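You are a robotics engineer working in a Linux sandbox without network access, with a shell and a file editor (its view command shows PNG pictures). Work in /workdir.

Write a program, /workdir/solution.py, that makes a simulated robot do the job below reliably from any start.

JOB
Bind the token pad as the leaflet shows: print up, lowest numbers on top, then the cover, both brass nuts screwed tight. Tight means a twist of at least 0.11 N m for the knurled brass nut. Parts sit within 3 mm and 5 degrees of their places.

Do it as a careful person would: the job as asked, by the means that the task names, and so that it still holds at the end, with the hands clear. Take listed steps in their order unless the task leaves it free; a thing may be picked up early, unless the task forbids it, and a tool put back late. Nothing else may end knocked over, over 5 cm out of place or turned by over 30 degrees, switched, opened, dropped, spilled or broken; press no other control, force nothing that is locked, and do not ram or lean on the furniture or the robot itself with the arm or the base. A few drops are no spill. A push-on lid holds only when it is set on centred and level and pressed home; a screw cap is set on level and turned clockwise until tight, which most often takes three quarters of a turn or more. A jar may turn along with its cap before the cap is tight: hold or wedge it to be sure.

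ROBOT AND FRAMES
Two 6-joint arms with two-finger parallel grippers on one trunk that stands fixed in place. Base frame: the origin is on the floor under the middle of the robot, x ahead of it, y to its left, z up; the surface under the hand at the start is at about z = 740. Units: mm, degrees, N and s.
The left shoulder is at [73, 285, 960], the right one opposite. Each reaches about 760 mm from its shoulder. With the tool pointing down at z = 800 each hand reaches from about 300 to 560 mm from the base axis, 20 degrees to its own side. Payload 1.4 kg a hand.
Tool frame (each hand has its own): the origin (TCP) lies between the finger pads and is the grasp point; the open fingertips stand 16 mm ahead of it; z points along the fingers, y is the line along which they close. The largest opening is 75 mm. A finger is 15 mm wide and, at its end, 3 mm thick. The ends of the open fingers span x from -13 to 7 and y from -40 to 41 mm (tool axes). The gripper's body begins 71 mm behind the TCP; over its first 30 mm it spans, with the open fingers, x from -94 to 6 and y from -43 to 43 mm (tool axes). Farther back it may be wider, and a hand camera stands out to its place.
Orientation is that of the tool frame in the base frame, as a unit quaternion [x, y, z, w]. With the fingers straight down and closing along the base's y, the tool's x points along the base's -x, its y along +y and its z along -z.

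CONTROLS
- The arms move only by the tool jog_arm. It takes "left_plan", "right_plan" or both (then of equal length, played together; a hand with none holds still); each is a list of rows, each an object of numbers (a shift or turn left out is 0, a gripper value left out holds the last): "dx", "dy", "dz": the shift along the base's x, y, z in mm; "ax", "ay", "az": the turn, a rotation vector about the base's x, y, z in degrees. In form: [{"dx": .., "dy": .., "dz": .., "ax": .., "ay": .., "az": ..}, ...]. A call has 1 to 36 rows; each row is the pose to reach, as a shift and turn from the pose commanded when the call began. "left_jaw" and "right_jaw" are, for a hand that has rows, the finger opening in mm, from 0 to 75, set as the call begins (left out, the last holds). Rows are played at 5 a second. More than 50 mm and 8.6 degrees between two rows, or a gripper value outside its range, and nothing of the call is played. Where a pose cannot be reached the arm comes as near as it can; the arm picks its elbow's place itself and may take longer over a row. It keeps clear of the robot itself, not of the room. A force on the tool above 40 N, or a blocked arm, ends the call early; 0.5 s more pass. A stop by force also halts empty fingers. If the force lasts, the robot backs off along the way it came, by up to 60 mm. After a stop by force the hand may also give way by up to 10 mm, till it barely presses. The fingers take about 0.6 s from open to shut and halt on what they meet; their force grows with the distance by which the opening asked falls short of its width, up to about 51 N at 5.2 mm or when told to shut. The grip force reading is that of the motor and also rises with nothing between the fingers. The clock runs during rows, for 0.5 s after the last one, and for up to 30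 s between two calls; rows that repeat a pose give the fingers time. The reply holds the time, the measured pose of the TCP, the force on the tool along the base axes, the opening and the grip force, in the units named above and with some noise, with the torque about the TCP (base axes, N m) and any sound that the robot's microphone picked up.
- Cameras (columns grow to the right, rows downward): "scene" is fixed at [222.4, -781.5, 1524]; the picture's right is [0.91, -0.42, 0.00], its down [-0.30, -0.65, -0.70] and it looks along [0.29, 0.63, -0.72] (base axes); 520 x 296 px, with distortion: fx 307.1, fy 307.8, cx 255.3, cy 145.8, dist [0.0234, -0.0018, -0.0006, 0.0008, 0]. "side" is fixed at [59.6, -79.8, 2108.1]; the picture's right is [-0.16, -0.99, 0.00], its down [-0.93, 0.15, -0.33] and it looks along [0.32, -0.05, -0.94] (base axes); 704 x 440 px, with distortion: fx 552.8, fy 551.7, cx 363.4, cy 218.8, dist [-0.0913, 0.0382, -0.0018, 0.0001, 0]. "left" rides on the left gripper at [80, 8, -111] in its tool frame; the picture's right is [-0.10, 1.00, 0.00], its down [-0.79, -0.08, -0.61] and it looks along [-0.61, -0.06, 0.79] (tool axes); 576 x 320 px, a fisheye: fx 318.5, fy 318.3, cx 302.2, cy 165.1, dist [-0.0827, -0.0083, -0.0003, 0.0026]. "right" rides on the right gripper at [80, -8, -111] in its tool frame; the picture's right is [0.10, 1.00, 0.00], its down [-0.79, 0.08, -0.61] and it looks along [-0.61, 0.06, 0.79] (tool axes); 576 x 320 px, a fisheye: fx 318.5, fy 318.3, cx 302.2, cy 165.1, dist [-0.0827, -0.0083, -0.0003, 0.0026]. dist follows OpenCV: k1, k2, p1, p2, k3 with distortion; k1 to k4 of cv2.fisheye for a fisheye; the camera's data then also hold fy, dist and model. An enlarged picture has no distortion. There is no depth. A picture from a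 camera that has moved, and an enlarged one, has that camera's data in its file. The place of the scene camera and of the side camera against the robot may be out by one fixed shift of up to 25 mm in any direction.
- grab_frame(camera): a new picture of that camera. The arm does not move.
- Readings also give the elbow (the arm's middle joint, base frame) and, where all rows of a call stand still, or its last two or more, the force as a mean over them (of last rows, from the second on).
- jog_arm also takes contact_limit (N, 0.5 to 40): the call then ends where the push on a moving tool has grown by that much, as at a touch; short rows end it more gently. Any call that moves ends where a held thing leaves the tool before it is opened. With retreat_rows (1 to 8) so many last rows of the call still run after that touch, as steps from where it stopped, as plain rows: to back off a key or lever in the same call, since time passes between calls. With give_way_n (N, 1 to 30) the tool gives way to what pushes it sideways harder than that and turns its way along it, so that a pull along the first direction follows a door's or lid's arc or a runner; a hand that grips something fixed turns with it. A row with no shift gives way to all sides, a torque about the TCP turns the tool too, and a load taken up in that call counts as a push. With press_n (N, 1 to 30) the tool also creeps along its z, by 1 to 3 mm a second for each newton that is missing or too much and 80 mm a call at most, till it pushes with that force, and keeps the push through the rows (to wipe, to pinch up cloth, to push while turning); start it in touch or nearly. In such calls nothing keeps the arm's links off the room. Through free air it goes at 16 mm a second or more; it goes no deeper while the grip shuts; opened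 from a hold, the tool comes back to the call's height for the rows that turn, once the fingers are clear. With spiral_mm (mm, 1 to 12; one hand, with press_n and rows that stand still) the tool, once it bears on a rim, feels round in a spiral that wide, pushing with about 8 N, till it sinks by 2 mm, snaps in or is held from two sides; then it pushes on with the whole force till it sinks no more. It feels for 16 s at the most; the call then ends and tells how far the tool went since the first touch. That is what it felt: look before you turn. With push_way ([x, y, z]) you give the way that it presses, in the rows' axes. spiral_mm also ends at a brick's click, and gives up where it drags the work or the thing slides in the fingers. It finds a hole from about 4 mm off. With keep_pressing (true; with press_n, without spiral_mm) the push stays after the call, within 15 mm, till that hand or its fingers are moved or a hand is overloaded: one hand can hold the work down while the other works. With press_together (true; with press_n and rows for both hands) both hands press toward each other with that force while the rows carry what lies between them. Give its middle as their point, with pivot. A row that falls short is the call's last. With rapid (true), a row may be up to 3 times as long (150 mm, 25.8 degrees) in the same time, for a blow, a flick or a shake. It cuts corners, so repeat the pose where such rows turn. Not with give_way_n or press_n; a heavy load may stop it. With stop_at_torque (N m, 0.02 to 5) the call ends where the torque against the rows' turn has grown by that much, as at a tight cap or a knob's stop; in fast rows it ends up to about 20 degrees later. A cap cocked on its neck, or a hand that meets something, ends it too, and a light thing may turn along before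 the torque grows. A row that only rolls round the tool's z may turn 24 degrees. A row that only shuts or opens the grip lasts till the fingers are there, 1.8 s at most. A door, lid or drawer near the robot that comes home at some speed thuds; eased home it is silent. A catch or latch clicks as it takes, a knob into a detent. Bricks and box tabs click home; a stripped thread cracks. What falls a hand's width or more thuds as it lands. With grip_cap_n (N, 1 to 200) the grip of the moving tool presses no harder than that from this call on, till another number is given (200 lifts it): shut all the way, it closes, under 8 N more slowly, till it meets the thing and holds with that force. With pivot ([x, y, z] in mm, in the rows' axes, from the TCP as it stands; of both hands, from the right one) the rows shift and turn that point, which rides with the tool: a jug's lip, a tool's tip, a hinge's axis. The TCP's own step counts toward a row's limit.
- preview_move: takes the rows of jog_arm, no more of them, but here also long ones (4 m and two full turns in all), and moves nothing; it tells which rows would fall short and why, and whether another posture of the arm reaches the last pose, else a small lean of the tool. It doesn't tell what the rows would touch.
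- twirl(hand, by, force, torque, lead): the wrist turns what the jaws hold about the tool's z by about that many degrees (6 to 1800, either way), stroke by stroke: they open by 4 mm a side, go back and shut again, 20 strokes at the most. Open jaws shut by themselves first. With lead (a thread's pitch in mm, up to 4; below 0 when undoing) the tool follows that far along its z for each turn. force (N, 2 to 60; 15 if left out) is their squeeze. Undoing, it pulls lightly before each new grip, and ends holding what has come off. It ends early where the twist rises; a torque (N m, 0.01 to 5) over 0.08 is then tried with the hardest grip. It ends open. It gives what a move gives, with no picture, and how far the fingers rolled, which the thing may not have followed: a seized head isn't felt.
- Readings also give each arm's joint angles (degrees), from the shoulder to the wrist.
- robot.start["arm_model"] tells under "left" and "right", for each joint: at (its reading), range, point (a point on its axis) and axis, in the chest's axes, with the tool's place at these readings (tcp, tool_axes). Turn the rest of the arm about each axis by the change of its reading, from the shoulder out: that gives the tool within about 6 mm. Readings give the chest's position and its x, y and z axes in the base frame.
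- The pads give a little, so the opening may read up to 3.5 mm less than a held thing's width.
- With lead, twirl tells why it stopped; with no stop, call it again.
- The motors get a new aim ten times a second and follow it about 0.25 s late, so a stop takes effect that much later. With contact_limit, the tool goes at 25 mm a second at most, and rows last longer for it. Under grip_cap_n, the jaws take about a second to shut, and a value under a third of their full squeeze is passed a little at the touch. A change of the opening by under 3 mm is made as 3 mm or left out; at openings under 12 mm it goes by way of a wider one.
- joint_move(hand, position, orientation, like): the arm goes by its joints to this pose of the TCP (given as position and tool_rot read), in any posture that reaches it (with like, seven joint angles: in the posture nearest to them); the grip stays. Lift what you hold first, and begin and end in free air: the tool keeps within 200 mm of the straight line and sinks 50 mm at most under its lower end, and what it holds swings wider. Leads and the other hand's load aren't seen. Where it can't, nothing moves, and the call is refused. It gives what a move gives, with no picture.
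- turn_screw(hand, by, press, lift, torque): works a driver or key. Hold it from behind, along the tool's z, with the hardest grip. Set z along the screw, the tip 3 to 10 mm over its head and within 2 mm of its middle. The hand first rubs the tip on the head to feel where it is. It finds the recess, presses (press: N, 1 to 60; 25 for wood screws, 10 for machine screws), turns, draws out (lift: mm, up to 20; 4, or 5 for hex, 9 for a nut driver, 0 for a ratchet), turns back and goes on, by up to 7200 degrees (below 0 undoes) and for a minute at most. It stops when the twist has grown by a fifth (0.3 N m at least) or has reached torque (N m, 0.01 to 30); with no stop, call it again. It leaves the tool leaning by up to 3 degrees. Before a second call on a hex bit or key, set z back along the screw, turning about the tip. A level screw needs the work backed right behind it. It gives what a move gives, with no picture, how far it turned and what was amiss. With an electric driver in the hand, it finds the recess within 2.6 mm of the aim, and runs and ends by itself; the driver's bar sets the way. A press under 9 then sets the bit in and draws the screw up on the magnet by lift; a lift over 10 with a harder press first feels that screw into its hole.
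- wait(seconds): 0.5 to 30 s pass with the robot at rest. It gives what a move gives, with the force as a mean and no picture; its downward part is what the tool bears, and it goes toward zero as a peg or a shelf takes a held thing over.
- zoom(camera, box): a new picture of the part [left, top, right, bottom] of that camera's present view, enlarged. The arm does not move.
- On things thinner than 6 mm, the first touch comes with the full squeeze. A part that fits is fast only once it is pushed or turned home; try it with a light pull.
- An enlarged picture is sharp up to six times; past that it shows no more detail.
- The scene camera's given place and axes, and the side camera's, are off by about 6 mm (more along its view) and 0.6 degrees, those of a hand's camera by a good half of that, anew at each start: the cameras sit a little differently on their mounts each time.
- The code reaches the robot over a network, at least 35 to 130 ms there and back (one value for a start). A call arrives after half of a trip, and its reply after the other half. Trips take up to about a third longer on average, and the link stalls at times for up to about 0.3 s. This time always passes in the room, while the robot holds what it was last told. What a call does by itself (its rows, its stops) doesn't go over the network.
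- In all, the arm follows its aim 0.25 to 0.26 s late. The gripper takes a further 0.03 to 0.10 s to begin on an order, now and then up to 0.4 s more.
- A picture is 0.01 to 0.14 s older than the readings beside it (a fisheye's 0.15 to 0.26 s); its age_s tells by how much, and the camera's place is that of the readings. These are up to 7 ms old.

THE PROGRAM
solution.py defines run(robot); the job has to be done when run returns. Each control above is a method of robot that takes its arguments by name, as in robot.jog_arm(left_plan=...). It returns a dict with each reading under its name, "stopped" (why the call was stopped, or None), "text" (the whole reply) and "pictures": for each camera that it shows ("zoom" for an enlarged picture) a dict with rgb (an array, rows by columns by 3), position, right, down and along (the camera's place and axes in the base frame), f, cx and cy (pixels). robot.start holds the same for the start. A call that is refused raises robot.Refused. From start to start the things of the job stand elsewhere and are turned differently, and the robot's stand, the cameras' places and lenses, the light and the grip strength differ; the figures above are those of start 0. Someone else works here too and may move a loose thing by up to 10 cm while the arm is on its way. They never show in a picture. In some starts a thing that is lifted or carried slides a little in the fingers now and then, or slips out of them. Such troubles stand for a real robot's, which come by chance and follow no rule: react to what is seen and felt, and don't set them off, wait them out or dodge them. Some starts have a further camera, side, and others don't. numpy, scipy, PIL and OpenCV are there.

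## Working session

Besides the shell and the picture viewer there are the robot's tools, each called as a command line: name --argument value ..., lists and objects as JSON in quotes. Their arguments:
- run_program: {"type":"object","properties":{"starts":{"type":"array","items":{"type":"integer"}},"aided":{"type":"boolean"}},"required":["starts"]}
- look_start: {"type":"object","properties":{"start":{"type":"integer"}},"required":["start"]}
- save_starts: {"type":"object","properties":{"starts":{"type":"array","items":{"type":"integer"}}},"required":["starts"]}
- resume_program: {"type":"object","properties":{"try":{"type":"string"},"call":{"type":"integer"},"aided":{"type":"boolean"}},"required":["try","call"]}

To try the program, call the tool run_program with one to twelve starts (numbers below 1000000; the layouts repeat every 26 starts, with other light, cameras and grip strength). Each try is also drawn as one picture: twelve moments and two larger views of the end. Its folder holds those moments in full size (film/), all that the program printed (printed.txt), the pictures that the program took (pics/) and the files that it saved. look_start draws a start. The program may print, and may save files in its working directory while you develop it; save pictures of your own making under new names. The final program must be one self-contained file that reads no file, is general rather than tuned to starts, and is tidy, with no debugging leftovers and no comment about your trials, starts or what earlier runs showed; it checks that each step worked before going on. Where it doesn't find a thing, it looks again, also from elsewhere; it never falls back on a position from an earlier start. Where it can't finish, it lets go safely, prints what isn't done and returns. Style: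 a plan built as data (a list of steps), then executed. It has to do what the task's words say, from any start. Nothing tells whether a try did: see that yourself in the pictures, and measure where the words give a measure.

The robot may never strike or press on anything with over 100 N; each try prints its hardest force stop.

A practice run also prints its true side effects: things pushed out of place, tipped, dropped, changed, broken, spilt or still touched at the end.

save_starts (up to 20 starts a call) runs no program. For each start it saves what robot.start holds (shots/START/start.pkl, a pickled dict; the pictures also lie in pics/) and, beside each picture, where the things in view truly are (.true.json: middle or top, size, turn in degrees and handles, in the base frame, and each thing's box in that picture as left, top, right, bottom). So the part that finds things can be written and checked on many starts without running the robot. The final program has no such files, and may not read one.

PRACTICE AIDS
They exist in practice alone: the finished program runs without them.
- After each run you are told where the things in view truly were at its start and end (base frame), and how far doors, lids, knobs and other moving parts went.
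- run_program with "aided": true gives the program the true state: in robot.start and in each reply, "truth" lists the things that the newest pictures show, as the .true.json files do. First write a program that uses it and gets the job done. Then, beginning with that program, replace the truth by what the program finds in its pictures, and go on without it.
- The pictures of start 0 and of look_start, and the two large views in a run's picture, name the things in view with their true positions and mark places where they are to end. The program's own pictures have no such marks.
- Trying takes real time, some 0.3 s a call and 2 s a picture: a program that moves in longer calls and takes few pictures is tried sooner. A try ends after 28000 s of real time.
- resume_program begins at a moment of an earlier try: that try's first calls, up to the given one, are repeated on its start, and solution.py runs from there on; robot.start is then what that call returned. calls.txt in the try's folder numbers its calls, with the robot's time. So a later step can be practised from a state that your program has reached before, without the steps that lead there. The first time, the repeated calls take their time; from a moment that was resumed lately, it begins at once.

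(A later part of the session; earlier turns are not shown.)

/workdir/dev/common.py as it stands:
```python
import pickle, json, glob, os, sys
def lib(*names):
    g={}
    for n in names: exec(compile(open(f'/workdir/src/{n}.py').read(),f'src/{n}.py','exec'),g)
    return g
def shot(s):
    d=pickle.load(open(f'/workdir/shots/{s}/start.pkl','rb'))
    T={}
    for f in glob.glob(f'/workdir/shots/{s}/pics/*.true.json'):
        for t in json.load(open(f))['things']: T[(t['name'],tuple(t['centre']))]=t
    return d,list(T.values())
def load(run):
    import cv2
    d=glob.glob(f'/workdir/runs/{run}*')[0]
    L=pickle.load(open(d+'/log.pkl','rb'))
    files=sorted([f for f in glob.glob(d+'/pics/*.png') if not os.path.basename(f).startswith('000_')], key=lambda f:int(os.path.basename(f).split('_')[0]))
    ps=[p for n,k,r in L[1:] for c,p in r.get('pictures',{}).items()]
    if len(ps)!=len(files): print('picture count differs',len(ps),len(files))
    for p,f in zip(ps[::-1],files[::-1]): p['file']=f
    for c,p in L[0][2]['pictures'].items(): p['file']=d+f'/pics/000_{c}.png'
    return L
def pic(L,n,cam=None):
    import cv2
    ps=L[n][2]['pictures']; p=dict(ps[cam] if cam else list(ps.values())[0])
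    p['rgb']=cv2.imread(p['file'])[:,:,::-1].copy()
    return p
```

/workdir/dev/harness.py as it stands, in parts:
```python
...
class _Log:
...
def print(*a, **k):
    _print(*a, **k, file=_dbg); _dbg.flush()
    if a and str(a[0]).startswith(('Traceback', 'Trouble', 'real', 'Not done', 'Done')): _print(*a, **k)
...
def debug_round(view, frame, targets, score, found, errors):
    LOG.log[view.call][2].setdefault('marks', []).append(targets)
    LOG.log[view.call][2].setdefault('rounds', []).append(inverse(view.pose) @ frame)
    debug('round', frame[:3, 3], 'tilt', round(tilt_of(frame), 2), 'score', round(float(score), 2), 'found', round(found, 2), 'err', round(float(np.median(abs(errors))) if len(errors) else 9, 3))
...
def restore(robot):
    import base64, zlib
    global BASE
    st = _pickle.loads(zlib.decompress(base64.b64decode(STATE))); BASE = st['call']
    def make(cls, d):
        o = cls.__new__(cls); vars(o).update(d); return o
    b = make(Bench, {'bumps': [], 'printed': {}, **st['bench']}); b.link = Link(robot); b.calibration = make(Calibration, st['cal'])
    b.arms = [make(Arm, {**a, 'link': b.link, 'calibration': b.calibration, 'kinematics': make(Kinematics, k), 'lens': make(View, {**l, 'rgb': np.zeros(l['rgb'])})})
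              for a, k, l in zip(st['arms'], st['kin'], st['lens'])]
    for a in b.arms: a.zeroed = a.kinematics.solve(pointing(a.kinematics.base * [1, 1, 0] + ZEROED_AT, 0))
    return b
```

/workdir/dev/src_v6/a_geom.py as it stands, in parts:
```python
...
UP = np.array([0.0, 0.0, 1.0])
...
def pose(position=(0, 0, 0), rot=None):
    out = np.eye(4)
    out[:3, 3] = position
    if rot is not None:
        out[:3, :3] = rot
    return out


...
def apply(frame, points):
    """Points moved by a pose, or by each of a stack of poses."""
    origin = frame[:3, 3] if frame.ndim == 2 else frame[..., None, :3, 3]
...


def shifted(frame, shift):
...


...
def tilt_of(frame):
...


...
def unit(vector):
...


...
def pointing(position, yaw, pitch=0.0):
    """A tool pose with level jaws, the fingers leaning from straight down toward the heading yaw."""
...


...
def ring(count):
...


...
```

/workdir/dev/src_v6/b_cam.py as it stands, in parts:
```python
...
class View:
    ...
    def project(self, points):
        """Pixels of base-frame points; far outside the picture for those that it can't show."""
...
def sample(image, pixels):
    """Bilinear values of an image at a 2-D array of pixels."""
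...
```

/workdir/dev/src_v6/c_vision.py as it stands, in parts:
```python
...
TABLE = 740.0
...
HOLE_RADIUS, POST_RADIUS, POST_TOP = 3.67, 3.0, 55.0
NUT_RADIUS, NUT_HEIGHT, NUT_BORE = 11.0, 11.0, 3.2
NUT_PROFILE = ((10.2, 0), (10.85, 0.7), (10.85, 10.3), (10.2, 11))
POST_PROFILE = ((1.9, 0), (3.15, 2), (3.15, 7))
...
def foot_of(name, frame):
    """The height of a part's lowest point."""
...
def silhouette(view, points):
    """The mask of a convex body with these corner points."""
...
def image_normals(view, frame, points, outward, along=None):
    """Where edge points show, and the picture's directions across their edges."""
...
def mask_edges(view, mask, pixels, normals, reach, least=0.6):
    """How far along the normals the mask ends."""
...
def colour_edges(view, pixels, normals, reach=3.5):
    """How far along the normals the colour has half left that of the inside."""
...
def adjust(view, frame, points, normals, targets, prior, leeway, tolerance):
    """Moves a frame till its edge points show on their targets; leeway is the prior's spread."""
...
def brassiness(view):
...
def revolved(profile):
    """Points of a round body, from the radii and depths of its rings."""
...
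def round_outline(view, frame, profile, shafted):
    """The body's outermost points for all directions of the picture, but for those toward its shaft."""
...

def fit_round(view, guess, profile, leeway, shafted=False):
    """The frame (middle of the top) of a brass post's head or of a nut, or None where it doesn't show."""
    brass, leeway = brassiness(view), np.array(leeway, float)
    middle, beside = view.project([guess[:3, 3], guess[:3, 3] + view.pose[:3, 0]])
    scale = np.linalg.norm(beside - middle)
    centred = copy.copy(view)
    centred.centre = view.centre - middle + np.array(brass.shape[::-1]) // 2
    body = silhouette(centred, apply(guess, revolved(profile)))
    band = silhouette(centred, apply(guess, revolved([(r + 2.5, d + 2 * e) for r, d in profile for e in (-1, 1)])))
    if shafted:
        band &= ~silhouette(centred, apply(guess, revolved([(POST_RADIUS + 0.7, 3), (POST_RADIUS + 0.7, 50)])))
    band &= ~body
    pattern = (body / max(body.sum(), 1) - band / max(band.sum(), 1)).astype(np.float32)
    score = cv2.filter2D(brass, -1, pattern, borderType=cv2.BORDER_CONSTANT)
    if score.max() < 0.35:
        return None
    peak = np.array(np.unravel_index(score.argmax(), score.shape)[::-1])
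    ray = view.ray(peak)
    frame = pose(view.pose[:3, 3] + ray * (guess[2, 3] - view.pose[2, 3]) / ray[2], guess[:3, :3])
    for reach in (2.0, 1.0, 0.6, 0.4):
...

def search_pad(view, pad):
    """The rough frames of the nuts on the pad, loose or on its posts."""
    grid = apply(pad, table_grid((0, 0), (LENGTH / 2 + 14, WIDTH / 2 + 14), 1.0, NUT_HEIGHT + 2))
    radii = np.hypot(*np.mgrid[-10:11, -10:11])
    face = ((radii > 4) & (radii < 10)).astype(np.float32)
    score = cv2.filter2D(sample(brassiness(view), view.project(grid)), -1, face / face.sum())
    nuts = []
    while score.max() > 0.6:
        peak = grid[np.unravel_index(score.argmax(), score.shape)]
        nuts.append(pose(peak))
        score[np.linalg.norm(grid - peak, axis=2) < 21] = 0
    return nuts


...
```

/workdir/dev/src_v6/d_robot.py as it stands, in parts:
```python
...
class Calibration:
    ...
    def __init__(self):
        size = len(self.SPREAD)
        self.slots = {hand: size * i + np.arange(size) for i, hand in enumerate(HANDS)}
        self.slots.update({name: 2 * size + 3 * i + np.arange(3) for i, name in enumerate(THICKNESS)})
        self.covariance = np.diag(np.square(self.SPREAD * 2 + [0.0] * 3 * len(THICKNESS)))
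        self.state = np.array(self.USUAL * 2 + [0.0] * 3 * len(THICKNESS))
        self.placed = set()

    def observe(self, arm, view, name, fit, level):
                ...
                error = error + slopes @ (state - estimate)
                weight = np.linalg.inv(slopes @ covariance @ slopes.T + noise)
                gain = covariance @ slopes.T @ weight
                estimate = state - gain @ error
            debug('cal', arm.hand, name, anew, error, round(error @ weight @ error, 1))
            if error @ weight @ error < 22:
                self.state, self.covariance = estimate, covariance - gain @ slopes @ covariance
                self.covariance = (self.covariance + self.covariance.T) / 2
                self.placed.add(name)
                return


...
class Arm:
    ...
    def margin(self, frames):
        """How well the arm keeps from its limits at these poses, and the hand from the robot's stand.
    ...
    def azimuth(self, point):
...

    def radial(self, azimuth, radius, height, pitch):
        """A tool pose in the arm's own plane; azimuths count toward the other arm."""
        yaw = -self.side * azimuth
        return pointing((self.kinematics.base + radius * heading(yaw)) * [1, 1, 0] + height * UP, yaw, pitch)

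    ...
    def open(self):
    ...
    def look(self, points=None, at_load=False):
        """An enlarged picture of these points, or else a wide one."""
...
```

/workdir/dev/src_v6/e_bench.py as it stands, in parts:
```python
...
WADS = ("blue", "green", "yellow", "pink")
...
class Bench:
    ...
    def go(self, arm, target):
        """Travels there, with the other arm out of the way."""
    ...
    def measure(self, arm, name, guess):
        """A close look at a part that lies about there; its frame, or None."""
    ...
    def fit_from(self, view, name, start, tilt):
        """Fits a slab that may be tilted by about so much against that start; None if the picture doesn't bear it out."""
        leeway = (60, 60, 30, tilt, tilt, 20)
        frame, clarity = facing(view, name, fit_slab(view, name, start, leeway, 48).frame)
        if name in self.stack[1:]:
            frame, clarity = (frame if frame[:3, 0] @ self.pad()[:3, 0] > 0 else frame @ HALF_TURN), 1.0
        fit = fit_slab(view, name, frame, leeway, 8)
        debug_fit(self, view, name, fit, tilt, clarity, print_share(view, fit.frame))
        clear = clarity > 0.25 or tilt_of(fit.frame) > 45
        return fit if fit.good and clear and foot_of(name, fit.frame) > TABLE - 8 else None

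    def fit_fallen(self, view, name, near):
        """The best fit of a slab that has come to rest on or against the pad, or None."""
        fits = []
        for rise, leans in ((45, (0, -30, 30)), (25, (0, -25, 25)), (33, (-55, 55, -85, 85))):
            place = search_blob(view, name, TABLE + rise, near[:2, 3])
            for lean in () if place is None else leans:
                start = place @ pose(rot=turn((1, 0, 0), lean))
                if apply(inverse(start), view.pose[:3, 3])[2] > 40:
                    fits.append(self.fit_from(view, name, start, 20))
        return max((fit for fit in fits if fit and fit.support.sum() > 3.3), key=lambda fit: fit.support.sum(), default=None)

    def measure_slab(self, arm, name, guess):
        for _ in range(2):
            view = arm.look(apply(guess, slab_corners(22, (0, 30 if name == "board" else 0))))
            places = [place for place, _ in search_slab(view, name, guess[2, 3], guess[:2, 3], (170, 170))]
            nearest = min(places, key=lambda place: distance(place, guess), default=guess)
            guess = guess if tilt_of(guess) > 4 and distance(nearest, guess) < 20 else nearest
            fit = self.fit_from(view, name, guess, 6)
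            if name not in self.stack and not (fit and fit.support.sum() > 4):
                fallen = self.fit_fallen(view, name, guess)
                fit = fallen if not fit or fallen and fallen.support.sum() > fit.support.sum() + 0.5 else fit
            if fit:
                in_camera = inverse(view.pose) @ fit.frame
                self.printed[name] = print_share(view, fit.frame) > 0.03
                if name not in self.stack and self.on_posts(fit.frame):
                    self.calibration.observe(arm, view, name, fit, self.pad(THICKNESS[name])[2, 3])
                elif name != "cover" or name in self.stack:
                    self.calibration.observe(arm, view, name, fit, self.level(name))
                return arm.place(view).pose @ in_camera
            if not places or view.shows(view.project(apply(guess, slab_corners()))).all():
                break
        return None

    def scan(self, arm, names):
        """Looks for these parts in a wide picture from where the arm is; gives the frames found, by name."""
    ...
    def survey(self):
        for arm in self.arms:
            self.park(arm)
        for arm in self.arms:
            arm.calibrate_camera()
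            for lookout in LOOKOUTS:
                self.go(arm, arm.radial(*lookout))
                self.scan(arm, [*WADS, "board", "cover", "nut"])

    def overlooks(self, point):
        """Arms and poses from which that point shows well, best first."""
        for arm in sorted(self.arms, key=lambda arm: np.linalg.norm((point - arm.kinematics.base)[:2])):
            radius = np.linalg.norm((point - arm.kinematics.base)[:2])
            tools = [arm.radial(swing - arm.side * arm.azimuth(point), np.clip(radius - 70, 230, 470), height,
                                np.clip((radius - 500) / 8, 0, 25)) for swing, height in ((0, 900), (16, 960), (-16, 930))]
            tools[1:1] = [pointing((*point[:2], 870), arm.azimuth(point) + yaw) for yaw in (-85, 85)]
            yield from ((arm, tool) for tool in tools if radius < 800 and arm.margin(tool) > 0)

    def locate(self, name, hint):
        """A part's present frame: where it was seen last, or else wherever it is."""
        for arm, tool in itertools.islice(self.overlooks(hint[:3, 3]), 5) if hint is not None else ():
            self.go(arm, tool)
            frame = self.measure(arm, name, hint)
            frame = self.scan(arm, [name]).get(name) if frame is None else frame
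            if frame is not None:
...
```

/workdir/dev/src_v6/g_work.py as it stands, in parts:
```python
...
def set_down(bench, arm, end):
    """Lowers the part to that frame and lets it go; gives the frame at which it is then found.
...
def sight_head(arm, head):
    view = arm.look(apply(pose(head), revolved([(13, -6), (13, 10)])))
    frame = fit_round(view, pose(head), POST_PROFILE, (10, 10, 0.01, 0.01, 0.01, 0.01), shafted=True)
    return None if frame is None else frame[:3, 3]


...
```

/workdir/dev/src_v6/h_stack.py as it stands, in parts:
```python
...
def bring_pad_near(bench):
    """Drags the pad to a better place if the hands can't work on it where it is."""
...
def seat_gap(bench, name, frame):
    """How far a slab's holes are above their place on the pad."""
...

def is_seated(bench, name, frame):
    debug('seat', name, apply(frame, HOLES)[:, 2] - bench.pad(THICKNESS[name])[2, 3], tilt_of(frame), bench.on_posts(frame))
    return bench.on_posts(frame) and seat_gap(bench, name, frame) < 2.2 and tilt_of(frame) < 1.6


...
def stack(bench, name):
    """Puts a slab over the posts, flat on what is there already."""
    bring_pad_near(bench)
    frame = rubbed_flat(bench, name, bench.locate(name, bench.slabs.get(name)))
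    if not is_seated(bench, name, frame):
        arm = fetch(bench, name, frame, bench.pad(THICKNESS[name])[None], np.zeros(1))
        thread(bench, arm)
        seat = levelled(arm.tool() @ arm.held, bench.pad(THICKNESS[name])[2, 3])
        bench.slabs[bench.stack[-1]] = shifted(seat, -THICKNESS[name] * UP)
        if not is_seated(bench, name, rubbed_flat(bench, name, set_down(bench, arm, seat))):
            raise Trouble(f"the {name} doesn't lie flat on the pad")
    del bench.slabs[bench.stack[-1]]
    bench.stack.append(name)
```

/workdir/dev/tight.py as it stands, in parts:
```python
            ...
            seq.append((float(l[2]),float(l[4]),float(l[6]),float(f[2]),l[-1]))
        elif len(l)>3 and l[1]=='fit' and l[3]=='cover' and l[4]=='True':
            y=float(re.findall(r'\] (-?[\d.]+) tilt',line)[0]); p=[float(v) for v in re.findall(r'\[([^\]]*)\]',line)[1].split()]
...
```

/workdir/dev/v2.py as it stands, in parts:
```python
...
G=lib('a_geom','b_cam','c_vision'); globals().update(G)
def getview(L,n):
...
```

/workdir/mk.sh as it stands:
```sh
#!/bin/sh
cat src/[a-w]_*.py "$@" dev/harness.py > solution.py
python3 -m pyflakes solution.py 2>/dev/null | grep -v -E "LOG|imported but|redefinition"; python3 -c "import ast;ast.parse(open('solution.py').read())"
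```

```bash
cd /workdir && sed -i "s/l\[3\]=='cover' and l\[4\]=='True'/'cover True' in line/" dev/tight.py && python3 dev/tight.py 055 | cut -c1-200; grep tighten runs/047_start48/dbg.txt | sed -n 14,33p | cut -c1-130
```

```text
52 19 5.94 T-0.005 g7 F22 | 5.96 T0.075 g6 F22 | 5.99 T0.130 g6 F23 | 6.02 T0.192 g6 F23 push 64 pad turned -4
52 3 6.04 T0.117 g4 F20 | 6.06 T0.135 g4 F21 | 6.09 T0.133 g4 F23 push 64 pad turned -26
53 19 5.94 T0.062 g6 F22 | 5.96 T0.077 g5 F22 | 5.99 T0.117 g5 F24 | 6.01 T0.173 g5 F23 push 43 pad turned -10
53 21 5.99 T0.015 g5 F21 | 6.02 T0.045 g5 F22 | 6.05 T0.100 g5 F23 | 6.07 T0.220 g5 F23 push 70 pad turned -5
54 18 5.91 T0.020 g8 F22 | 5.93 T0.027 g8 F22 | 5.96 T0.110 g7 F23 | 5.98 T0.177 g7 F23 push 42 pad turned -8
54 21 5.99 T-0.015 g8 F24 | 6.02 T0.038 g8 F24 | 6.04 T0.095 g7 F22 | 6.07 T0.178 g7 F23 push 34 pad turned -2
55 19 5.94 T0.068 g6 F22 | 5.96 T0.070 g6 F22 | 5.99 T0.140 g6 F24 | 6.01 T0.228 g6 F23 push 64 pad turned -3
55 18 5.91 T-0.045 g6 F19 | 5.94 T0.013 g5 F22 | 5.96 T0.083 g5 F22 | 5.99 T0.190 g5 F23 push 70 pad turned -7
56 20 5.96 T0.063 g6 F22 | 5.99 T0.127 g6 F24 | 6.01 T0.158 g5 F24 | 6.04 T0.273 g5 F24 push 51 pad turned -5
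56 19 5.94 T0.030 g6 F21 | 5.96 T0.122 g6 F22 | 5.99 T0.113 g6 F24 | 6.01 T0.200 g6 F24 push 33 pad turned -13
57 18 5.91 T0.050 g5 F23 | 5.94 T0.085 g4 F23 | 5.96 T0.140 g4 F22 | 5.99 T0.178 g4 F23 push 67 pad turned -1
57 19 5.94 T-0.040 g6 F21 | 5.96 T0.032 g5 F24 | 5.99 T0.110 g5 F22 | 6.01 T0.162 g4 F23 push 51 pad turned -6
580 tighten 5.88 torque -0.11 gap 2.8 19.6 [-8.7 -6.8 24.7] [ 450.52 -133.1   802.09] 64
592 tighten 5.91 torque -0.02 gap 5.3 19.2 [-6.1 -0.7 19.7] [ 451.31 -133.43  805.2 ] 54
594 tighten 5.94 torque -0.06 gap 4.6 19.2 [-6.   0.6 21.5] [ 452.21 -133.6   804.3 ] 60
596 tighten 5.96 torque -0.02 gap 4.7 19.2 [-9.7 -0.3 24.2] [ 453.38 -133.8   804.  ] 65
597 tighten 5.99 torque 0.02 gap 4.3 19.2 [-7.  -1.1 22.7] [ 453.63 -134.02  803.82] 65
598 tighten 6.02 torque -0.04 gap 4.1 19.2 [-3.7 -0.1 23.2] [ 453.77 -133.87  803.55] 65
599 tighten 6.05 torque 0.0 gap 3.7 19.2 [-3.3 -1.1 22. ] [ 453.98 -134.09  803.32] 65
600 tighten 6.08 torque 0.05 gap 3.6 19.2 [-5.3 -1.6 21.7] [ 454.1  -134.22  803.3 ] 65
602 tighten 6.1 torque 0.01 gap 3.2 19.2 [-1.4 -0.4 23.5] [ 454.75 -134.54  802.64] 69
603 tighten 6.13 torque -0.01 gap 3.3 19.2 [-1.2  0.  24. ] [ 454.69 -134.02  802.67] 69
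604 tighten 6.16 torque 0.01 gap 3.2 19.2 [ 1.  -1.1 24.3] [ 454.82 -134.02  802.54] 69
605 tighten 6.19 torque 0.03 gap 2.9 19.2 [-3.  -2.8 23.6] [ 454.43 -132.87  802.31] 69
611 tighten 6.21 torque 0.015 gap 2.6 19.2 [-0.9 -0.9 24.3] [ 454.87 -132.52  802.01] 69
612 tighten 6.24 torque 0.03 gap 2.6 19.2 [-0.4 -1.4 24.2] [ 454.77 -132.54  801.91] 69
618 tighten 6.27 torque 0.052 gap 2.2 19.6 [-0.1 -0.9 23.9] [ 455.39 -131.94  801.45] 69
624 tighten 6.3 torque 0.11 gap 1.9 19.6 [-2.2 -2.6 23.7] [ 456.2  -130.95  801.05] 69
630 tighten 6.32 torque 0.16 gap 1.5 19.6 [-2.4 -3.1 23.6] [ 456.3  -129.76  800.9 ] 69
636 tighten 6.35 torque 0.2 gap 1.5 19.6 [-1.  -3.  23.2] [ 457.2  -128.31  800.47] 69
653 tighten 6.37 torque 0.132 gap 6.0 19.2 [-4.8 -1.4 19.2] [ 453.8  -130.47  805.92] 50
661 tighten 6.4 torque 0.157 gap 5.0 19.2 [-5.1 -1.6 21.5] [ 459.97 -130.21  804.34] 62
```

```bash
cd /workdir && grep -B22 "posts can't be made out" runs/055_start53/dbg.txt | grep -v " cal " | cut -c1-150; echo; grep -B150 "pink doesn't go" runs/055_start55/dbg.txt | grep -E "move|posts|close|RESULT|inhand|shut" | cut -c1-140 | tail -28; grep -A60 "pink doesn't go" runs/055_start55/dbg.txt | grep -E "move|posts|close|RESULT|shut" | cut -c1-140
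```

```text
371 fit yellow True [0.88 1.   1.   1.   0.62 0.69] [394.47 114.43 774.04] -20.99 tilt 0.11 [6.   1.   0.17]
376 fit pink True [1.   0.96 0.48 0.64 1.   1.  ] [355.72  36.48 823.76] -20.59 tilt 0.4 []
376 inhand [ 0.46  0.27 -0.16 -0.23 -0.    0.03]
377 round [354.87 148.55 795.  ] tilt 0.0 score 0.82 found 1.0 err 0.084
378 round [452.04 111.59 795.  ] tilt 0.0 score 0.8 found 1.0 err 0.048
378 posts 103.96314413710381 [ 2.88 -0.2  -0.06]
381 round [452.68 107.58 794.94] tilt 0.0 score 0.43 found 0.6 err 0.23
381 close None [  0.72 -28.71   1.33] [-0.05  0.26 -0.97]
382 fit yellow False [0.33 0.   0.57 0.   0.   0.56] [396.91 113.85 773.9 ] -20.9 tilt 2.88 [6.  1.  0.2]
387 fit yellow True [0.88 1.   1.   1.   0.62 0.69] [394.44 114.33 774.06] -21.0 tilt 0.12 [6.   1.   0.17]
392 fit pink True [1.   1.   0.55 0.66 0.94 1.  ] [353.91  36.08 822.03] -20.42 tilt 0.15 []
392 inhand [ 0.53 -0.14 -2.51 -0.04  0.38  0.04]
393 round [354.79 148.44 795.  ] tilt 0.0 score 0.82 found 1.0 err 0.115
394 round [451.9  111.47 795.  ] tilt 0.0 score 0.79 found 1.0 err 0.077
394 posts 103.9139301969978 [ 2.81 -0.16 -0.13]
397 round [452.8  107.22 794.87] tilt 0.0 score 0.4 found 0.62 err 0.222
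397 close None [  0.49 -28.04   1.66] [-0.04  0.25 -0.97]
398 fit yellow False [0.29 0.04 0.57 0.   0.   0.5 ] [396.87 113.94 773.47] -20.97 tilt 1.88 [6.   1.   0.22]
403 fit yellow True [0.88 1.   1.   1.   0.62 0.62] [394.57 114.65 774.22] -20.97 tilt 0.08 [6.   1.   0.17]
Trouble: the posts can't be made out

308 inhand [-0.03  0.56  0.21  0.09  0.05  0.19]
311 inhand [-0.04 -0.34 -1.94  0.18 -3.34 -0.09]
313 posts 104.19213063631547 [-0.03  0.29  0.3 ]
316 close [ 3.09  2.16 -0.  ] [30.   10.82  1.17] [-0.25 -0.21 -0.95]
322 inhand [-0.19  0.57  0.24 -0.09  0.06 -0.  ]
325 inhand [-0.18 -0.37 -0.94  0.15 -2.39 -0.01]
325 RESULT pink FAIL [2.04 1.41] [0.  1.8 6. ]
331 inhand [ 0.12  0.08 -0.04  0.08 -0.05 -0.17]
333 posts 104.34713410891149 [-3.24 -2.67  0.56]
336 close [ 3.16  3.11 -0.  ] [30.14 10.23  1.92] [-0.22 -0.23 -0.95]
343 inhand [-0.16  0.05 -2.06 -0.19 -3.13  0.04]
347 inhand [ 0.3  -0.13  0.05 -0.11 -0.15  0.02]
350 inhand [-0.31  0.07  0.31  0.71 -0.53 -0.17]
350 RESULT pink FAIL [1.69 1.36] [0.6 1.8 6.4]
356 inhand [ 0.27 -0.17 -0.28  0.09 -0.06  0.03]
358 posts 104.08922746091213 [-3.09 -3.26  0.15]
361 close [-0.16 -0.39 -0.  ] [29.95 10.48  2.21] [-0.19 -0.27 -0.94]
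368 inhand [ 0.12  0.17  0.08 -0.1  -0.01 -0.07]
371 inhand [-0.06 -0.11  0.94 -0.04  2.22 -0.07]
371 RESULT pink FAIL [1.38 8.6 ] [0.9 2.4 4.7]
377 inhand [ 0.37  0.21  2.55 -0.32  5.5  -0.19]
379 posts 104.3063644805335 [0.34 0.39 0.5 ]
382 close [ 3.78  2.29 -0.  ] [30.27  9.83  0.85] [-0.26 -0.19 -0.95]
387 inhand [-0.21  0.2  -1.25 -0.15 -2.29  0.13]
390 inhand [ 0.34 -0.19  0.21  0.09  0.01 -0.03]
393 inhand [-0.29 -0.18  0.36  0.51  0.18  0.05]
393 RESULT pink FAIL [1.43 1.29] [0.7 2.5 6.3]
Trouble: the pink doesn't go onto the posts
Trouble: the pink doesn't go onto the posts
412 move pink True right 0 grip [0. 0. 8.] 360 0 to [443.15 -93.25 783.7 ] 120 stance 0
421 shut [-0.36 -0.16 -1.68 -0.1   0.22 -0.31] 53.5 20.4
430 posts 104.11886965903523 [-3.16 -2.73  0.19]
433 close [-0.2  -0.01 -0.  ] [29.26  9.6  -0.08] [-0.41  0.02 -0.91]
441 RESULT pink PASS [20.6 20.7] [ 1.1  0.2 -0.6]
452 move cover False right 47 grip [ 6.36 -0.   11.26] 180 45 to [ 490. -270.  743.] -140 stance 0
461 shut [-0.8  -0.36 -2.76  0.23  0.03 -0.13] 53.1 19.9
476 move cover True right 3 grip [ 0.   0.  12.5] 180 0 to [439.73 -94.77 786.7 ] 120 stance 0
```

```bash
cd /workdir/dev && python3 v2.py 055_start53 3 0.6 1.3 378 381 397 && cp t.png t1.png && python3 v2.py 055_start55 3 0.6 1.3 316 361 382 && python3 -c "
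import cv2,numpy as np
cv2.imwrite('t.png',np.vstack([cv2.imread('t1.png'),cv2.imread('t.png')]))"; grep -E "^(316|361|382) round" ../runs/055_start55/dbg.txt
```

```text
316 round [ 453.83 -146.27  795.3 ] tilt 0.0 score 0.56 found 0.73 err 0.071
361 round [ 450.56 -149.44  795.15] tilt 0.0 score 0.55 found 1.0 err 0.039
382 round [ 454.78 -146.71  795.5 ] tilt 0.0 score 0.54 found 0.72 err 0.16
```

View /workdir/dev/t.png

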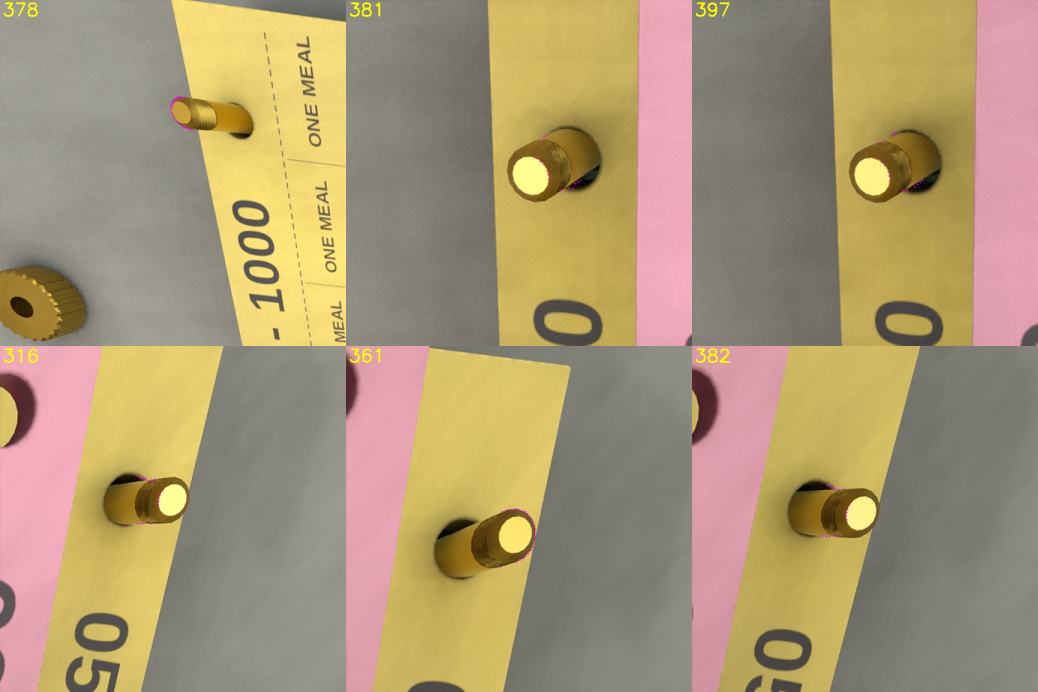

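```bash
cd /workdir/dev && cat > t_glare.py <<'E'
from v2 import *
import glob
for run,ns in (('055_start53',[378,381]),('055_start55',[316,361])):
    L=load(run)
    for n in ns:
        v=getview(L,n); h,w=v.rgb.shape[:2]
        sub=cv2.blur(v.rgb.sum(2),(21,21))[h//2-50:h//2+50,w//2-50:w//2+50]; y,x=np.unravel_index(sub.argmax(),sub.shape); y+=h//2-50; x+=w//2-50
        print(run,n,v.smooth[y,x].round(),v.hsv[y,x].round(2))
for d in sorted(glob.glob('../runs/055*')):
    run=d.split('/')[-1]; L=load(run); out=[]
    for n,(a,k,r) in enumerate(L):
        if n and r.get('rounds') and len(r['marks'][0])>30:
            try: v=getview(L,n)
            except Exception as e: continue
            F=v.pose@r['rounds'][0]; px=v.project(apply(F,7*ring(24)))[None]
            ok=(sample(v.free,px)>0)[0]
            if ok.sum()<6: continue
            hsv=np.median(sample(v.hsv,px)[0][ok],0); out.append((n,*hsv,*np.median(sample(v.smooth,px)[0][ok],0),np.median(sample(brassiness(v),px)[0][ok])))
    out=np.array(out); print(run,len(out)); print(out[np.argsort(out[:,2])[:2]].round(2))
E
python3 t_glare.py
```

```text
055_start53 378 [238. 206.  94.] [46.6   0.57  1.79]
055_start53 381 [255. 255. 121.] [60.92  0.49  2.37]
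055_start55 316 [255. 255. 131.] [60.78  0.43  2.08]
055_start55 361 [255. 226.  92.] [49.14  0.6   2.43]
055_start52 67
[[3.890e+02 4.439e+01 6.300e-01 9.600e-01 5.023e+01 4.199e+01 1.686e+01
  5.300e-01]
 [8.330e+02 4.160e+01 7.200e-01 7.800e-01 6.148e+01 4.614e+01 1.470e+01
  8.400e-01]]
055_start53 57
[[9.2200e+02 3.5130e+01 3.9000e-01 9.8000e-01 1.0042e+02 8.3730e+01
  5.6670e+01 0.0000e+00]
 [9.1800e+02 3.5360e+01 4.0000e-01 8.0000e-01 1.0505e+02 8.8600e+01
  5.9090e+01 0.0000e+00]]
055_start54 62
[[6.7300e+02 4.2670e+01 5.9000e-01 1.9300e+00 1.8240e+02 1.6171e+02
  7.3140e+01 4.0000e-01]
 [6.8100e+02 4.2830e+01 7.2000e-01 1.7900e+00 1.5670e+02 1.3315e+02
  4.3710e+01 8.5000e-01]]
055_start55 55
[[ 34.    45.04   0.65   1.91 225.41 183.95  66.16   0.6 ]
 [ 26.    45.12   0.65   1.94 215.27 175.58  63.13   0.6 ]]
055_start56 58
[[ 15.    41.96   0.67   2.   179.37 158.65  66.01   0.69]
 [ 38.    42.19   0.68   2.08 195.07 172.28  71.07   0.7 ]]
055_start57 57
[[7.2700e+02 3.5650e+01 2.6000e-01 1.5200e+00 1.4457e+02 1.3101e+02
  1.0035e+02 0.0000e+00]
 [7.2300e+02 4.4460e+01 4.7000e-01 8.8000e-01 5.4090e+01 4.8410e+01
  2.6820e+01 0.0000e+00]]
```

```bash
cd /workdir && python3 - <<'E'
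import re
p='src/c_vision.py'; s=open(p).read()
s=s.replace('''    scale = np.linalg.norm(beside - middle)
    centred = copy.copy(view)
''','''    scale = np.linalg.norm(beside - middle)
    if shafted:     # glare on the flat top is filled in
        disc = cv2.getStructuringElement(cv2.MORPH_ELLIPSE, (2 * int(2.4 * scale) + 1,) * 2)
        brass = cv2.morphologyEx(brass, cv2.MORPH_CLOSE, disc)
    else:
        brass[(view.smooth[..., :2].min(2) > 235) & (view.hsv[..., 1] > 0.3)] = 1
    centred = copy.copy(view)
''')
open(p,'w').write(s)
E
cd dev && cat > t_heads.py <<'E'
# refit all post-head sightings of some runs with the present code and compare with the logged fit
from v2 import *
import glob,re
G['debug_round']=lambda view,frame,t,score,found,err: info.update(score=score,found=found,err=np.median(abs(err)) if len(err) else 9)
info={}
for d in sorted(glob.glob(f'../runs/{sys.argv[1]}*')):
    run=d.split('/')[-1]; L=load(run); out=[]
    for n,(a,k,r) in enumerate(L):
        if n and r.get('rounds'):
            F=r['view']['pose']@r['rounds'][0]
            if abs(F[2,3]-795)>1.2 or len(r['marks'][0])>26: continue
            v=getview(L,n); guess=pose(F[:3,3])
            f=G['fit_round'](v,guess,POST_PROFILE,(10,10,.01,.01,.01,.01),True)
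            out.append((n,*((f-F)[:2,3] if f is not None else (9,9)),info['score'],info['found'],info['err']))
    out=np.array(out); np.set_printoptions(suppress=True,precision=2,linewidth=150)
    print(run,len(out),'score',np.percentile(out[:,3],[0,50]),'err',np.percentile(out[:,5],[50,100])); print(out[np.hypot(out[:,1],out[:,2])>0.15])
E
python3 t_heads.py 055; python3 v2.py 055_start53 4 0.45 1.3 918 922 && cp t.png t1.png && python3 v2.py 055_start57 4 0.45 1.3 723 727 && python3 -c "
import cv2,numpy as np
a,b=cv2.imread('t1.png'),cv2.imread('t.png'); w=a.shape[1]//2
cv2.imwrite('t.png',np.hstack([a[:,:w],b[:,:w]]))"
```

```text
055_start52 16 score [0.72 0.91] err [0.05 0.11]
[]
055_start53 44 score [0.5  0.83] err [0.05 0.14]
[[256.     0.16  -0.05   0.91   1.     0.11]
 [349.     9.     9.     0.52   0.62   0.14]
 [365.    -0.52   3.9    0.55   1.     0.04]
 [381.     9.     9.     0.52   0.54   0.11]
 [397.     9.     9.     0.52   0.54   0.11]
 [440.     9.     9.     0.52   0.6    0.11]
 [467.    -0.61   3.97   0.55   1.     0.03]
 [483.     9.     9.     0.52   0.62   0.14]
 [500.     9.     9.     0.5    0.54   0.11]
 [516.     9.     9.     0.51   0.54   0.11]]
055_start54 17 score [0.62 0.92] err [0.04 0.08]
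[[347.     0.3    0.12   0.93   1.     0.04]]
055_start55 32 score [0.45 0.85] err [0.05 0.13]
[[316.    -3.44  -2.74   0.74   1.     0.05]
 [336.    -3.15  -3.07   0.74   1.     0.04]
 [382.    -3.56  -2.54   0.73   1.     0.05]]
055_start56 16 score [0.67 0.89] err [0.06 0.11]
[]
055_start57 26 score [0.62 0.9 ] err [0.06 0.11]
[[234.     0.06  -0.23   0.73   0.76   0.05]
 [754.     0.03  -0.2    0.92   1.     0.11]]
```

View /workdir/dev/t.png

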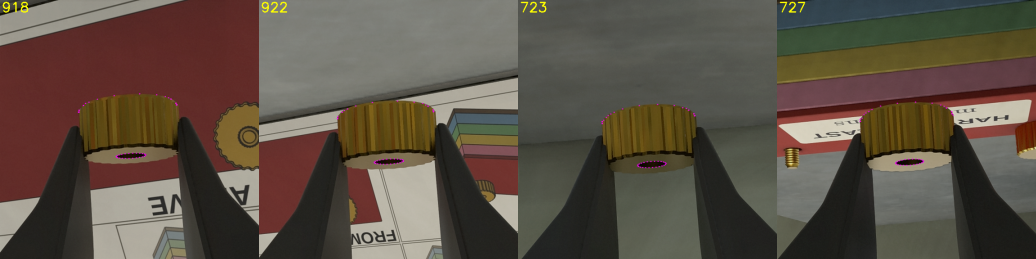

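```bash
cd /workdir/dev && python3 - <<'E'
from v2 import *
ims=[]
for run,ns in (('055_start53',[381,365]),('055_start55',[316]),('055_start57',[234])):
    L=load(run)
    for n in ns:
        v=getview(L,n); b=brassiness(v)
        ims.append(np.vstack([v.rgb[:,:,::-1],np.dstack([b*255]*3)]).astype(np.uint8))
cv2.imwrite('t.png',cv2.resize(np.hstack(ims),None,fx=.45,fy=.45,interpolation=cv2.INTER_AREA))
E
```

```text
(no output)
```

View /workdir/dev/t.png

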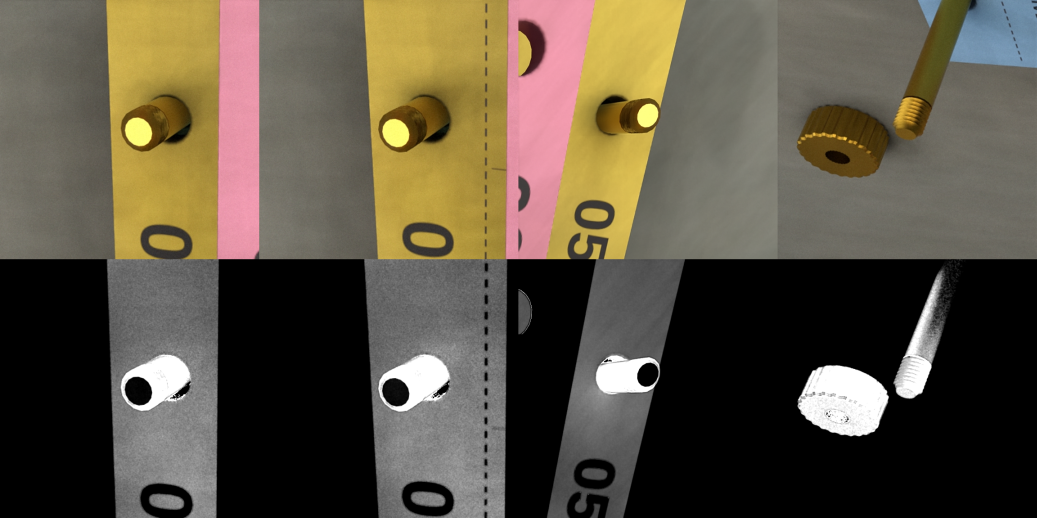

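```bash
cd /workdir && python3 - <<'E'
p='src/c_vision.py'; s=open(p).read()
a=s.index('def fit_round('); b=s.index('def search_pad(')
new='''def pixels_per_mm(view, frame):
    return np.linalg.norm(np.subtract(*view.project([frame[:3, 3], frame[:3, 3] + view.pose[:3, 0]])))


def fit_round(view, brass, guess, profile, leeway, shafted=False):
    """The frame (middle of the top) of a round body in a map of brass, or None where it doesn't show."""
    leeway, scale = np.array(leeway, float), pixels_per_mm(view, guess)
    centred = copy.copy(view)
    centred.centre = view.centre - view.project(guess[:3, 3]) + np.array(brass.shape[::-1]) // 2
    body = silhouette(centred, apply(guess, revolved(profile)))
    band = silhouette(centred, apply(guess, revolved([(r + 2.5, d + 2 * e) for r, d in profile for e in (-1, 1)])))
    if shafted:
        band &= ~silhouette(centred, apply(guess, revolved([(POST_RADIUS + 0.7, 3), (POST_RADIUS + 0.7, 50)])))
    band &= ~body
    pattern = (body / max(body.sum(), 1) - band / max(band.sum(), 1)).astype(np.float32)
    score = cv2.filter2D(brass, -1, pattern, borderType=cv2.BORDER_CONSTANT)
    if score.max() < 0.35:
        return None
    peak = np.array(np.unravel_index(score.argmax(), score.shape)[::-1])
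    ray = view.ray(peak)
    frame = pose(view.pose[:3, 3] + ray * (guess[2, 3] - view.pose[2, 3]) / ray[2], guess[:3, :3])
    for reach in (2.0, 1.0, 0.6, 0.4):
        points, pixels, normals = round_outline(view, frame, profile, shafted)
        offsets, found = mask_edges(view, brass, pixels, normals, int(reach * scale) + 2, 0.25)
        if not shafted and reach < 1:
            rim = NUT_BORE * ring(24)
            at, inward = image_normals(view, frame, rim, -ring(24))
            shift, seen = colour_edges(view, at, inward, 0.8 * scale)
            points, pixels, normals = np.vstack([points, rim]), np.vstack([pixels, at]), np.vstack([normals, inward])
            offsets, found = np.append(offsets, shift), np.append(found, seen)
        targets = pixels + normals * offsets[:, None]
        frame, errors, _ = adjust(view, frame, points[found], normals[found], targets[found], guess, leeway,
                                  0.3 * reach * scale)
    debug_round(view, frame, targets[found], score.max(), found.mean(), errors / scale)
    tolerance, share = (0.3, 0.5) if shafted else (0.45, 0.33)
    return frame if (abs(errors) < tolerance * scale).sum() > share * len(points) else None


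def fit_post(view, guess):
    """The frame of a post's head near the guess, or None. Yellow paper round it is taken off the map of brass,
    and glare on its top is filled in."""
    brass = brassiness(view)
    around = sample(brass, view.project(apply(guess, [radius * ring(48) for radius in (6, 8, 10)])))
    ground = min(np.percentile(around, 65), 0.6)
    disc = cv2.getStructuringElement(cv2.MORPH_ELLIPSE, (2 * int(2.4 * pixels_per_mm(view, guess)) + 1,) * 2)
    brass = cv2.morphologyEx(np.maximum(brass - ground, 0) / (1 - ground), cv2.MORPH_CLOSE, disc)
    return fit_round(view, brass, guess, POST_PROFILE, (10, 10, 0.01, 0.01, 0.01, 0.01), shafted=True)


def fit_nut(view, guess, normal=UP):
    """The frame of a nut near the guess, or None. Its size tells its distance but roughly, so it is moved
    along the line of sight toward the plane with that normal in which the guess lies."""
    glare = (view.smooth[..., :2].min(2) > 235) & (view.hsv[..., 1] > 0.3)
    frame = fit_round(view, np.maximum(brassiness(view), glare), guess, NUT_PROFILE, (30, 30, 10, 0.05, 0.05, 0.05))
    if frame is None or abs(frame[2, 3] - guess[2, 3]) > 14:
        return None
    sight = frame[:3, 3] - view.pose[:3, 3]
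    slope, gap = unit(sight) @ normal, (guess - frame)[:3, 3] @ normal
    return shifted(frame, unit(sight) * gap * slope / (slope ** 2 + 35 ** 2 / (sight @ sight)))


'''
s=s[:a]+new+s[b:]
open(p,'w').write(s)
p='src/g_work.py'; s=open(p).read()
s=s.replace('''    view = arm.look(apply(pose(head), revolved([(13, -6), (13, 10)])))
    frame = fit_round(view, pose(head), POST_PROFILE, (10, 10, 0.01, 0.01, 0.01, 0.01), shafted=True)
''','''    frame = fit_post(arm.look(apply(pose(head), revolved([(13, -6), (13, 10)]))), pose(head))
''')
open(p,'w').write(s)
E
cd dev && sed -i "s/G\['fit_round'\](v,guess,POST_PROFILE,(10,10,.01,.01,.01,.01),True)/G['fit_post'](v,guess)/" t_heads.py && python3 t_heads.py 055
```

```text
055_start52 16 score [0.82 0.91] err [0.05 0.11]
[]
055_start53 44 score [0.8  0.89] err [0.06 0.11]
[[256.     0.16  -0.05   0.91   1.     0.11]
 [346.    -0.03  -0.15   0.88   1.     0.1 ]
 [349.    -0.69   4.38   0.86   1.     0.04]
 [365.    -0.51   3.9    0.87   1.     0.04]
 [381.    -0.61   3.97   0.87   1.     0.03]
 [397.    -0.73   4.27   0.83   1.     0.04]
 [440.    -0.53   3.84   0.86   1.     0.04]
 [464.    -0.04  -0.15   0.88   1.     0.07]
 [467.    -0.6    3.95   0.87   1.     0.04]
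 [483.    -0.87   4.05   0.86   1.     0.04]
 [495.    -0.07  -0.14   0.89   1.     0.06]
 [500.    -0.87   4.12   0.8    1.     0.04]
 [513.    -0.09  -0.12   0.87   1.     0.08]
 [516.    -0.43   3.86   0.86   1.     0.04]
 [564.    -0.09  -0.31   0.9    1.     0.11]]
055_start54 17 score [0.83 0.92] err [0.04 0.08]
[[347.     0.3    0.12   0.93   1.     0.04]]
055_start55 32 score [0.7  0.91] err [0.05 0.13]
[[316.    -3.37  -2.71   0.93   1.     0.05]
 [336.    -3.1   -3.03   0.94   1.     0.05]
 [382.    -3.48  -2.53   0.93   1.     0.05]]
055_start56 16 score [0.81 0.89] err [0.06 0.11]
[]
055_start57 26 score [0.7 0.9] err [0.06 0.11]
[[234.    -0.24   0.06   0.7    0.8    0.07]
 [376.    -0.12   0.27   0.85   1.     0.11]
 [754.     0.03  -0.2    0.92   1.     0.11]]
```

```bash
cd /workdir && python3 - <<'E'
def sub(p,*pairs):
    s=open(p).read()
    for a,b in pairs:
        assert s.count(a)==1,(p,a,s.count(a))
        s=s.replace(a,b)
    open(p,'w').write(s)
sub('src/e_bench.py',
('''        leeway = (60, 60, 30, tilt, tilt, 20)
''','''        leeway = (60, 60, 2, 0.7, 0.7, 20) if name in self.stack[1:] else (60, 60, 30, tilt, tilt, 20)
'''),
('''        clear = clarity > 0.25 or tilt_of(fit.frame) > 45
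        return fit if fit.good and clear and foot_of(name, fit.frame) > TABLE - 8 else None
''','''        return fit if fit.good and (clarity > 0.25 or tilt_of(fit.frame) > 45) else None
'''),
('''        return max((fit for fit in fits if fit and fit.support.sum() > 3.3), key=lambda fit: fit.support.sum(), default=None)
''','''        fits = [fit for fit in fits if fit and fit.support.sum() > 3.3 and foot_of(name, fit.frame) > TABLE - 8]
        return max(fits, key=lambda fit: fit.support.sum(), default=None)
'''),
('''                self.scan(arm, [*WADS, "board", "cover", "nut"])

    def overlooks(self, point):
        """Arms and poses from which that point shows well, best first."""
        for arm in sorted(self.arms, key=lambda arm: np.linalg.norm((point - arm.kinematics.base)[:2])):
            radius = np.linalg.norm((point - arm.kinematics.base)[:2])
            tools = [arm.radial(swing - arm.side * arm.azimuth(point), np.clip(radius - 70, 230, 470), height,
                                np.clip((radius - 500) / 8, 0, 25)) for swing, height in ((0, 900), (16, 960), (-16, 930))]
            tools[1:1] = [pointing((*point[:2], 870), arm.azimuth(point) + yaw) for yaw in (-85, 85)]
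            yield from ((arm, tool) for tool in tools if radius < 800 and arm.margin(tool) > 0)
''','''                self.scan(arm, [*WADS, "board", "cover", "nut"])
        for arm in self.arms:
            for name in sorted(set(self.slabs) - {"cover"}, key=lambda name: arm.radius(self.slabs[name][:3, 3])):
                for _, tool in itertools.islice(self.overlooks(self.slabs[name][:3, 3], [arm]), 2):
                    if self.calibration.sightings[arm.hand] < 6:
                        self.go(arm, tool)
                        self.measure(arm, name, self.slabs[name])

    def overlooks(self, point, arms=None):
        """Arms and poses from which that point shows well, best first."""
        for arm in sorted(arms or self.arms, key=lambda arm: arm.radius(point)):
            radius = arm.radius(point)
            tools = [arm.radial(swing - arm.side * arm.azimuth(point), np.clip(radius - 60, 230, 470), point[2] + height,
                                np.clip((radius - 500) / 8, 0, 25)) for swing, height in ((0, 150), (16, 200), (-16, 175))]
            tools[1:1] = [pointing(point + 110 * UP, arm.azimuth(point) + yaw) for yaw in (-85, 85)]
            yield from ((arm, tool) for tool in tools if radius < 800 and arm.margin(tool) > 0)
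'''))
sub('src/d_robot.py',
('''        self.placed = set()
''','''        self.placed, self.sightings = set(), collections.Counter()
'''),
('''                self.placed.add(name)
''','''                self.placed.add(name)
                self.sightings[arm.hand] += 1
'''),
('''    def radial(self, azimuth''','''    def radius(self, point):
        return np.linalg.norm((point - self.kinematics.base)[:2])

    def radial(self, azimuth'''))
sub('src/h_stack.py',
('''def is_seated(bench, name, frame):''','''def is_seated(bench, name, frame, slack=2.2):'''),
('''seat_gap(bench, name, frame) < 2.2 and tilt_of(frame) < 1.6''','''seat_gap(bench, name, frame) < slack and tilt_of(frame) < 0.73 * slack'''),
('''    """Puts a slab over the posts, flat on what is there already."""
    bring_pad_near(bench)
''','''    """Puts a slab over the posts, flat on what is there already; the cover's last bit may be left to the nuts."""
    slack = 3.6 if name == "cover" else 2.2
    bring_pad_near(bench)
'''),
('''    if not is_seated(bench, name, frame):
        arm = fetch''','''    if not is_seated(bench, name, frame, slack):
        arm = fetch'''),
('''set_down(bench, arm, seat))):''','''set_down(bench, arm, seat)), slack):'''))
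s=open('dev/harness.py').read()
s=s.replace("make(Calibration, st['cal'])","make(Calibration, {'sightings': collections.Counter(), **st['cal']})")
open('dev/harness.py','w').write(s)
open('dev/sub.py','w').write('''def sub(p,*pairs):
    s=open(p).read()
    for a,b in pairs:
        assert s.count(a)==1,(p,a,s.count(a))
        s=s.replace(a,b)
    open(p,'w').write(s)
''')
E
python3 - <<'E'
import re,glob,collections,numpy as np
D=collections.defaultdict(list)
for f in glob.glob('/workdir/runs/055*/dbg.txt'):
    for l in open(f):
        m=re.match(r'(\d+) fit (\w+) True \[(.*?)\] .* \[(.*)\]',l)
        if m and m.group(4).strip():
            v=[float(x) for x in m.group(4).split()]
            if v[0]==6: D[m.group(2)].append((v[2],f[18:25],m.group(1)))
for k,v in D.items():
    v.sort(); print(k,len(v),v[:3],v[len(v)//2][0],v[-1][0])
E
```

```text
yellow 65 [(0.1, 'start52', '68'), (0.11, 'start52', '61'), (0.12, 'start52', '17')] 0.15 0.18
blue 74 [(0.08, 'start52', '137'), (0.1, 'start52', '120'), (0.1, 'start52', '123')] 0.14 0.16
board 57 [(0.01, 'start52', '25'), (0.01, 'start52', '50'), (0.01, 'start52', '62')] 0.02 0.07
green 47 [(0.09, 'start52', '23'), (0.12, 'start53', '79'), (0.12, 'start53', '93')] 0.14 0.16
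cover 99 [(0.08, 'start52', '26'), (0.09, 'start52', '324'), (0.09, 'start56', '283')] 0.11 0.16
pink 72 [(0.11, 'start53', '48'), (0.12, 'start54', '244'), (0.13, 'start53', '38')] 0.15 0.16
```

```bash
cd /workdir && sed -i 's/print_share(view, fit.frame) > 0.03/print_share(view, fit.frame) > 0.05/' src/e_bench.py && ./mk.sh dev/xp.py dev/xdrop.py
```

```text
(no output)
```

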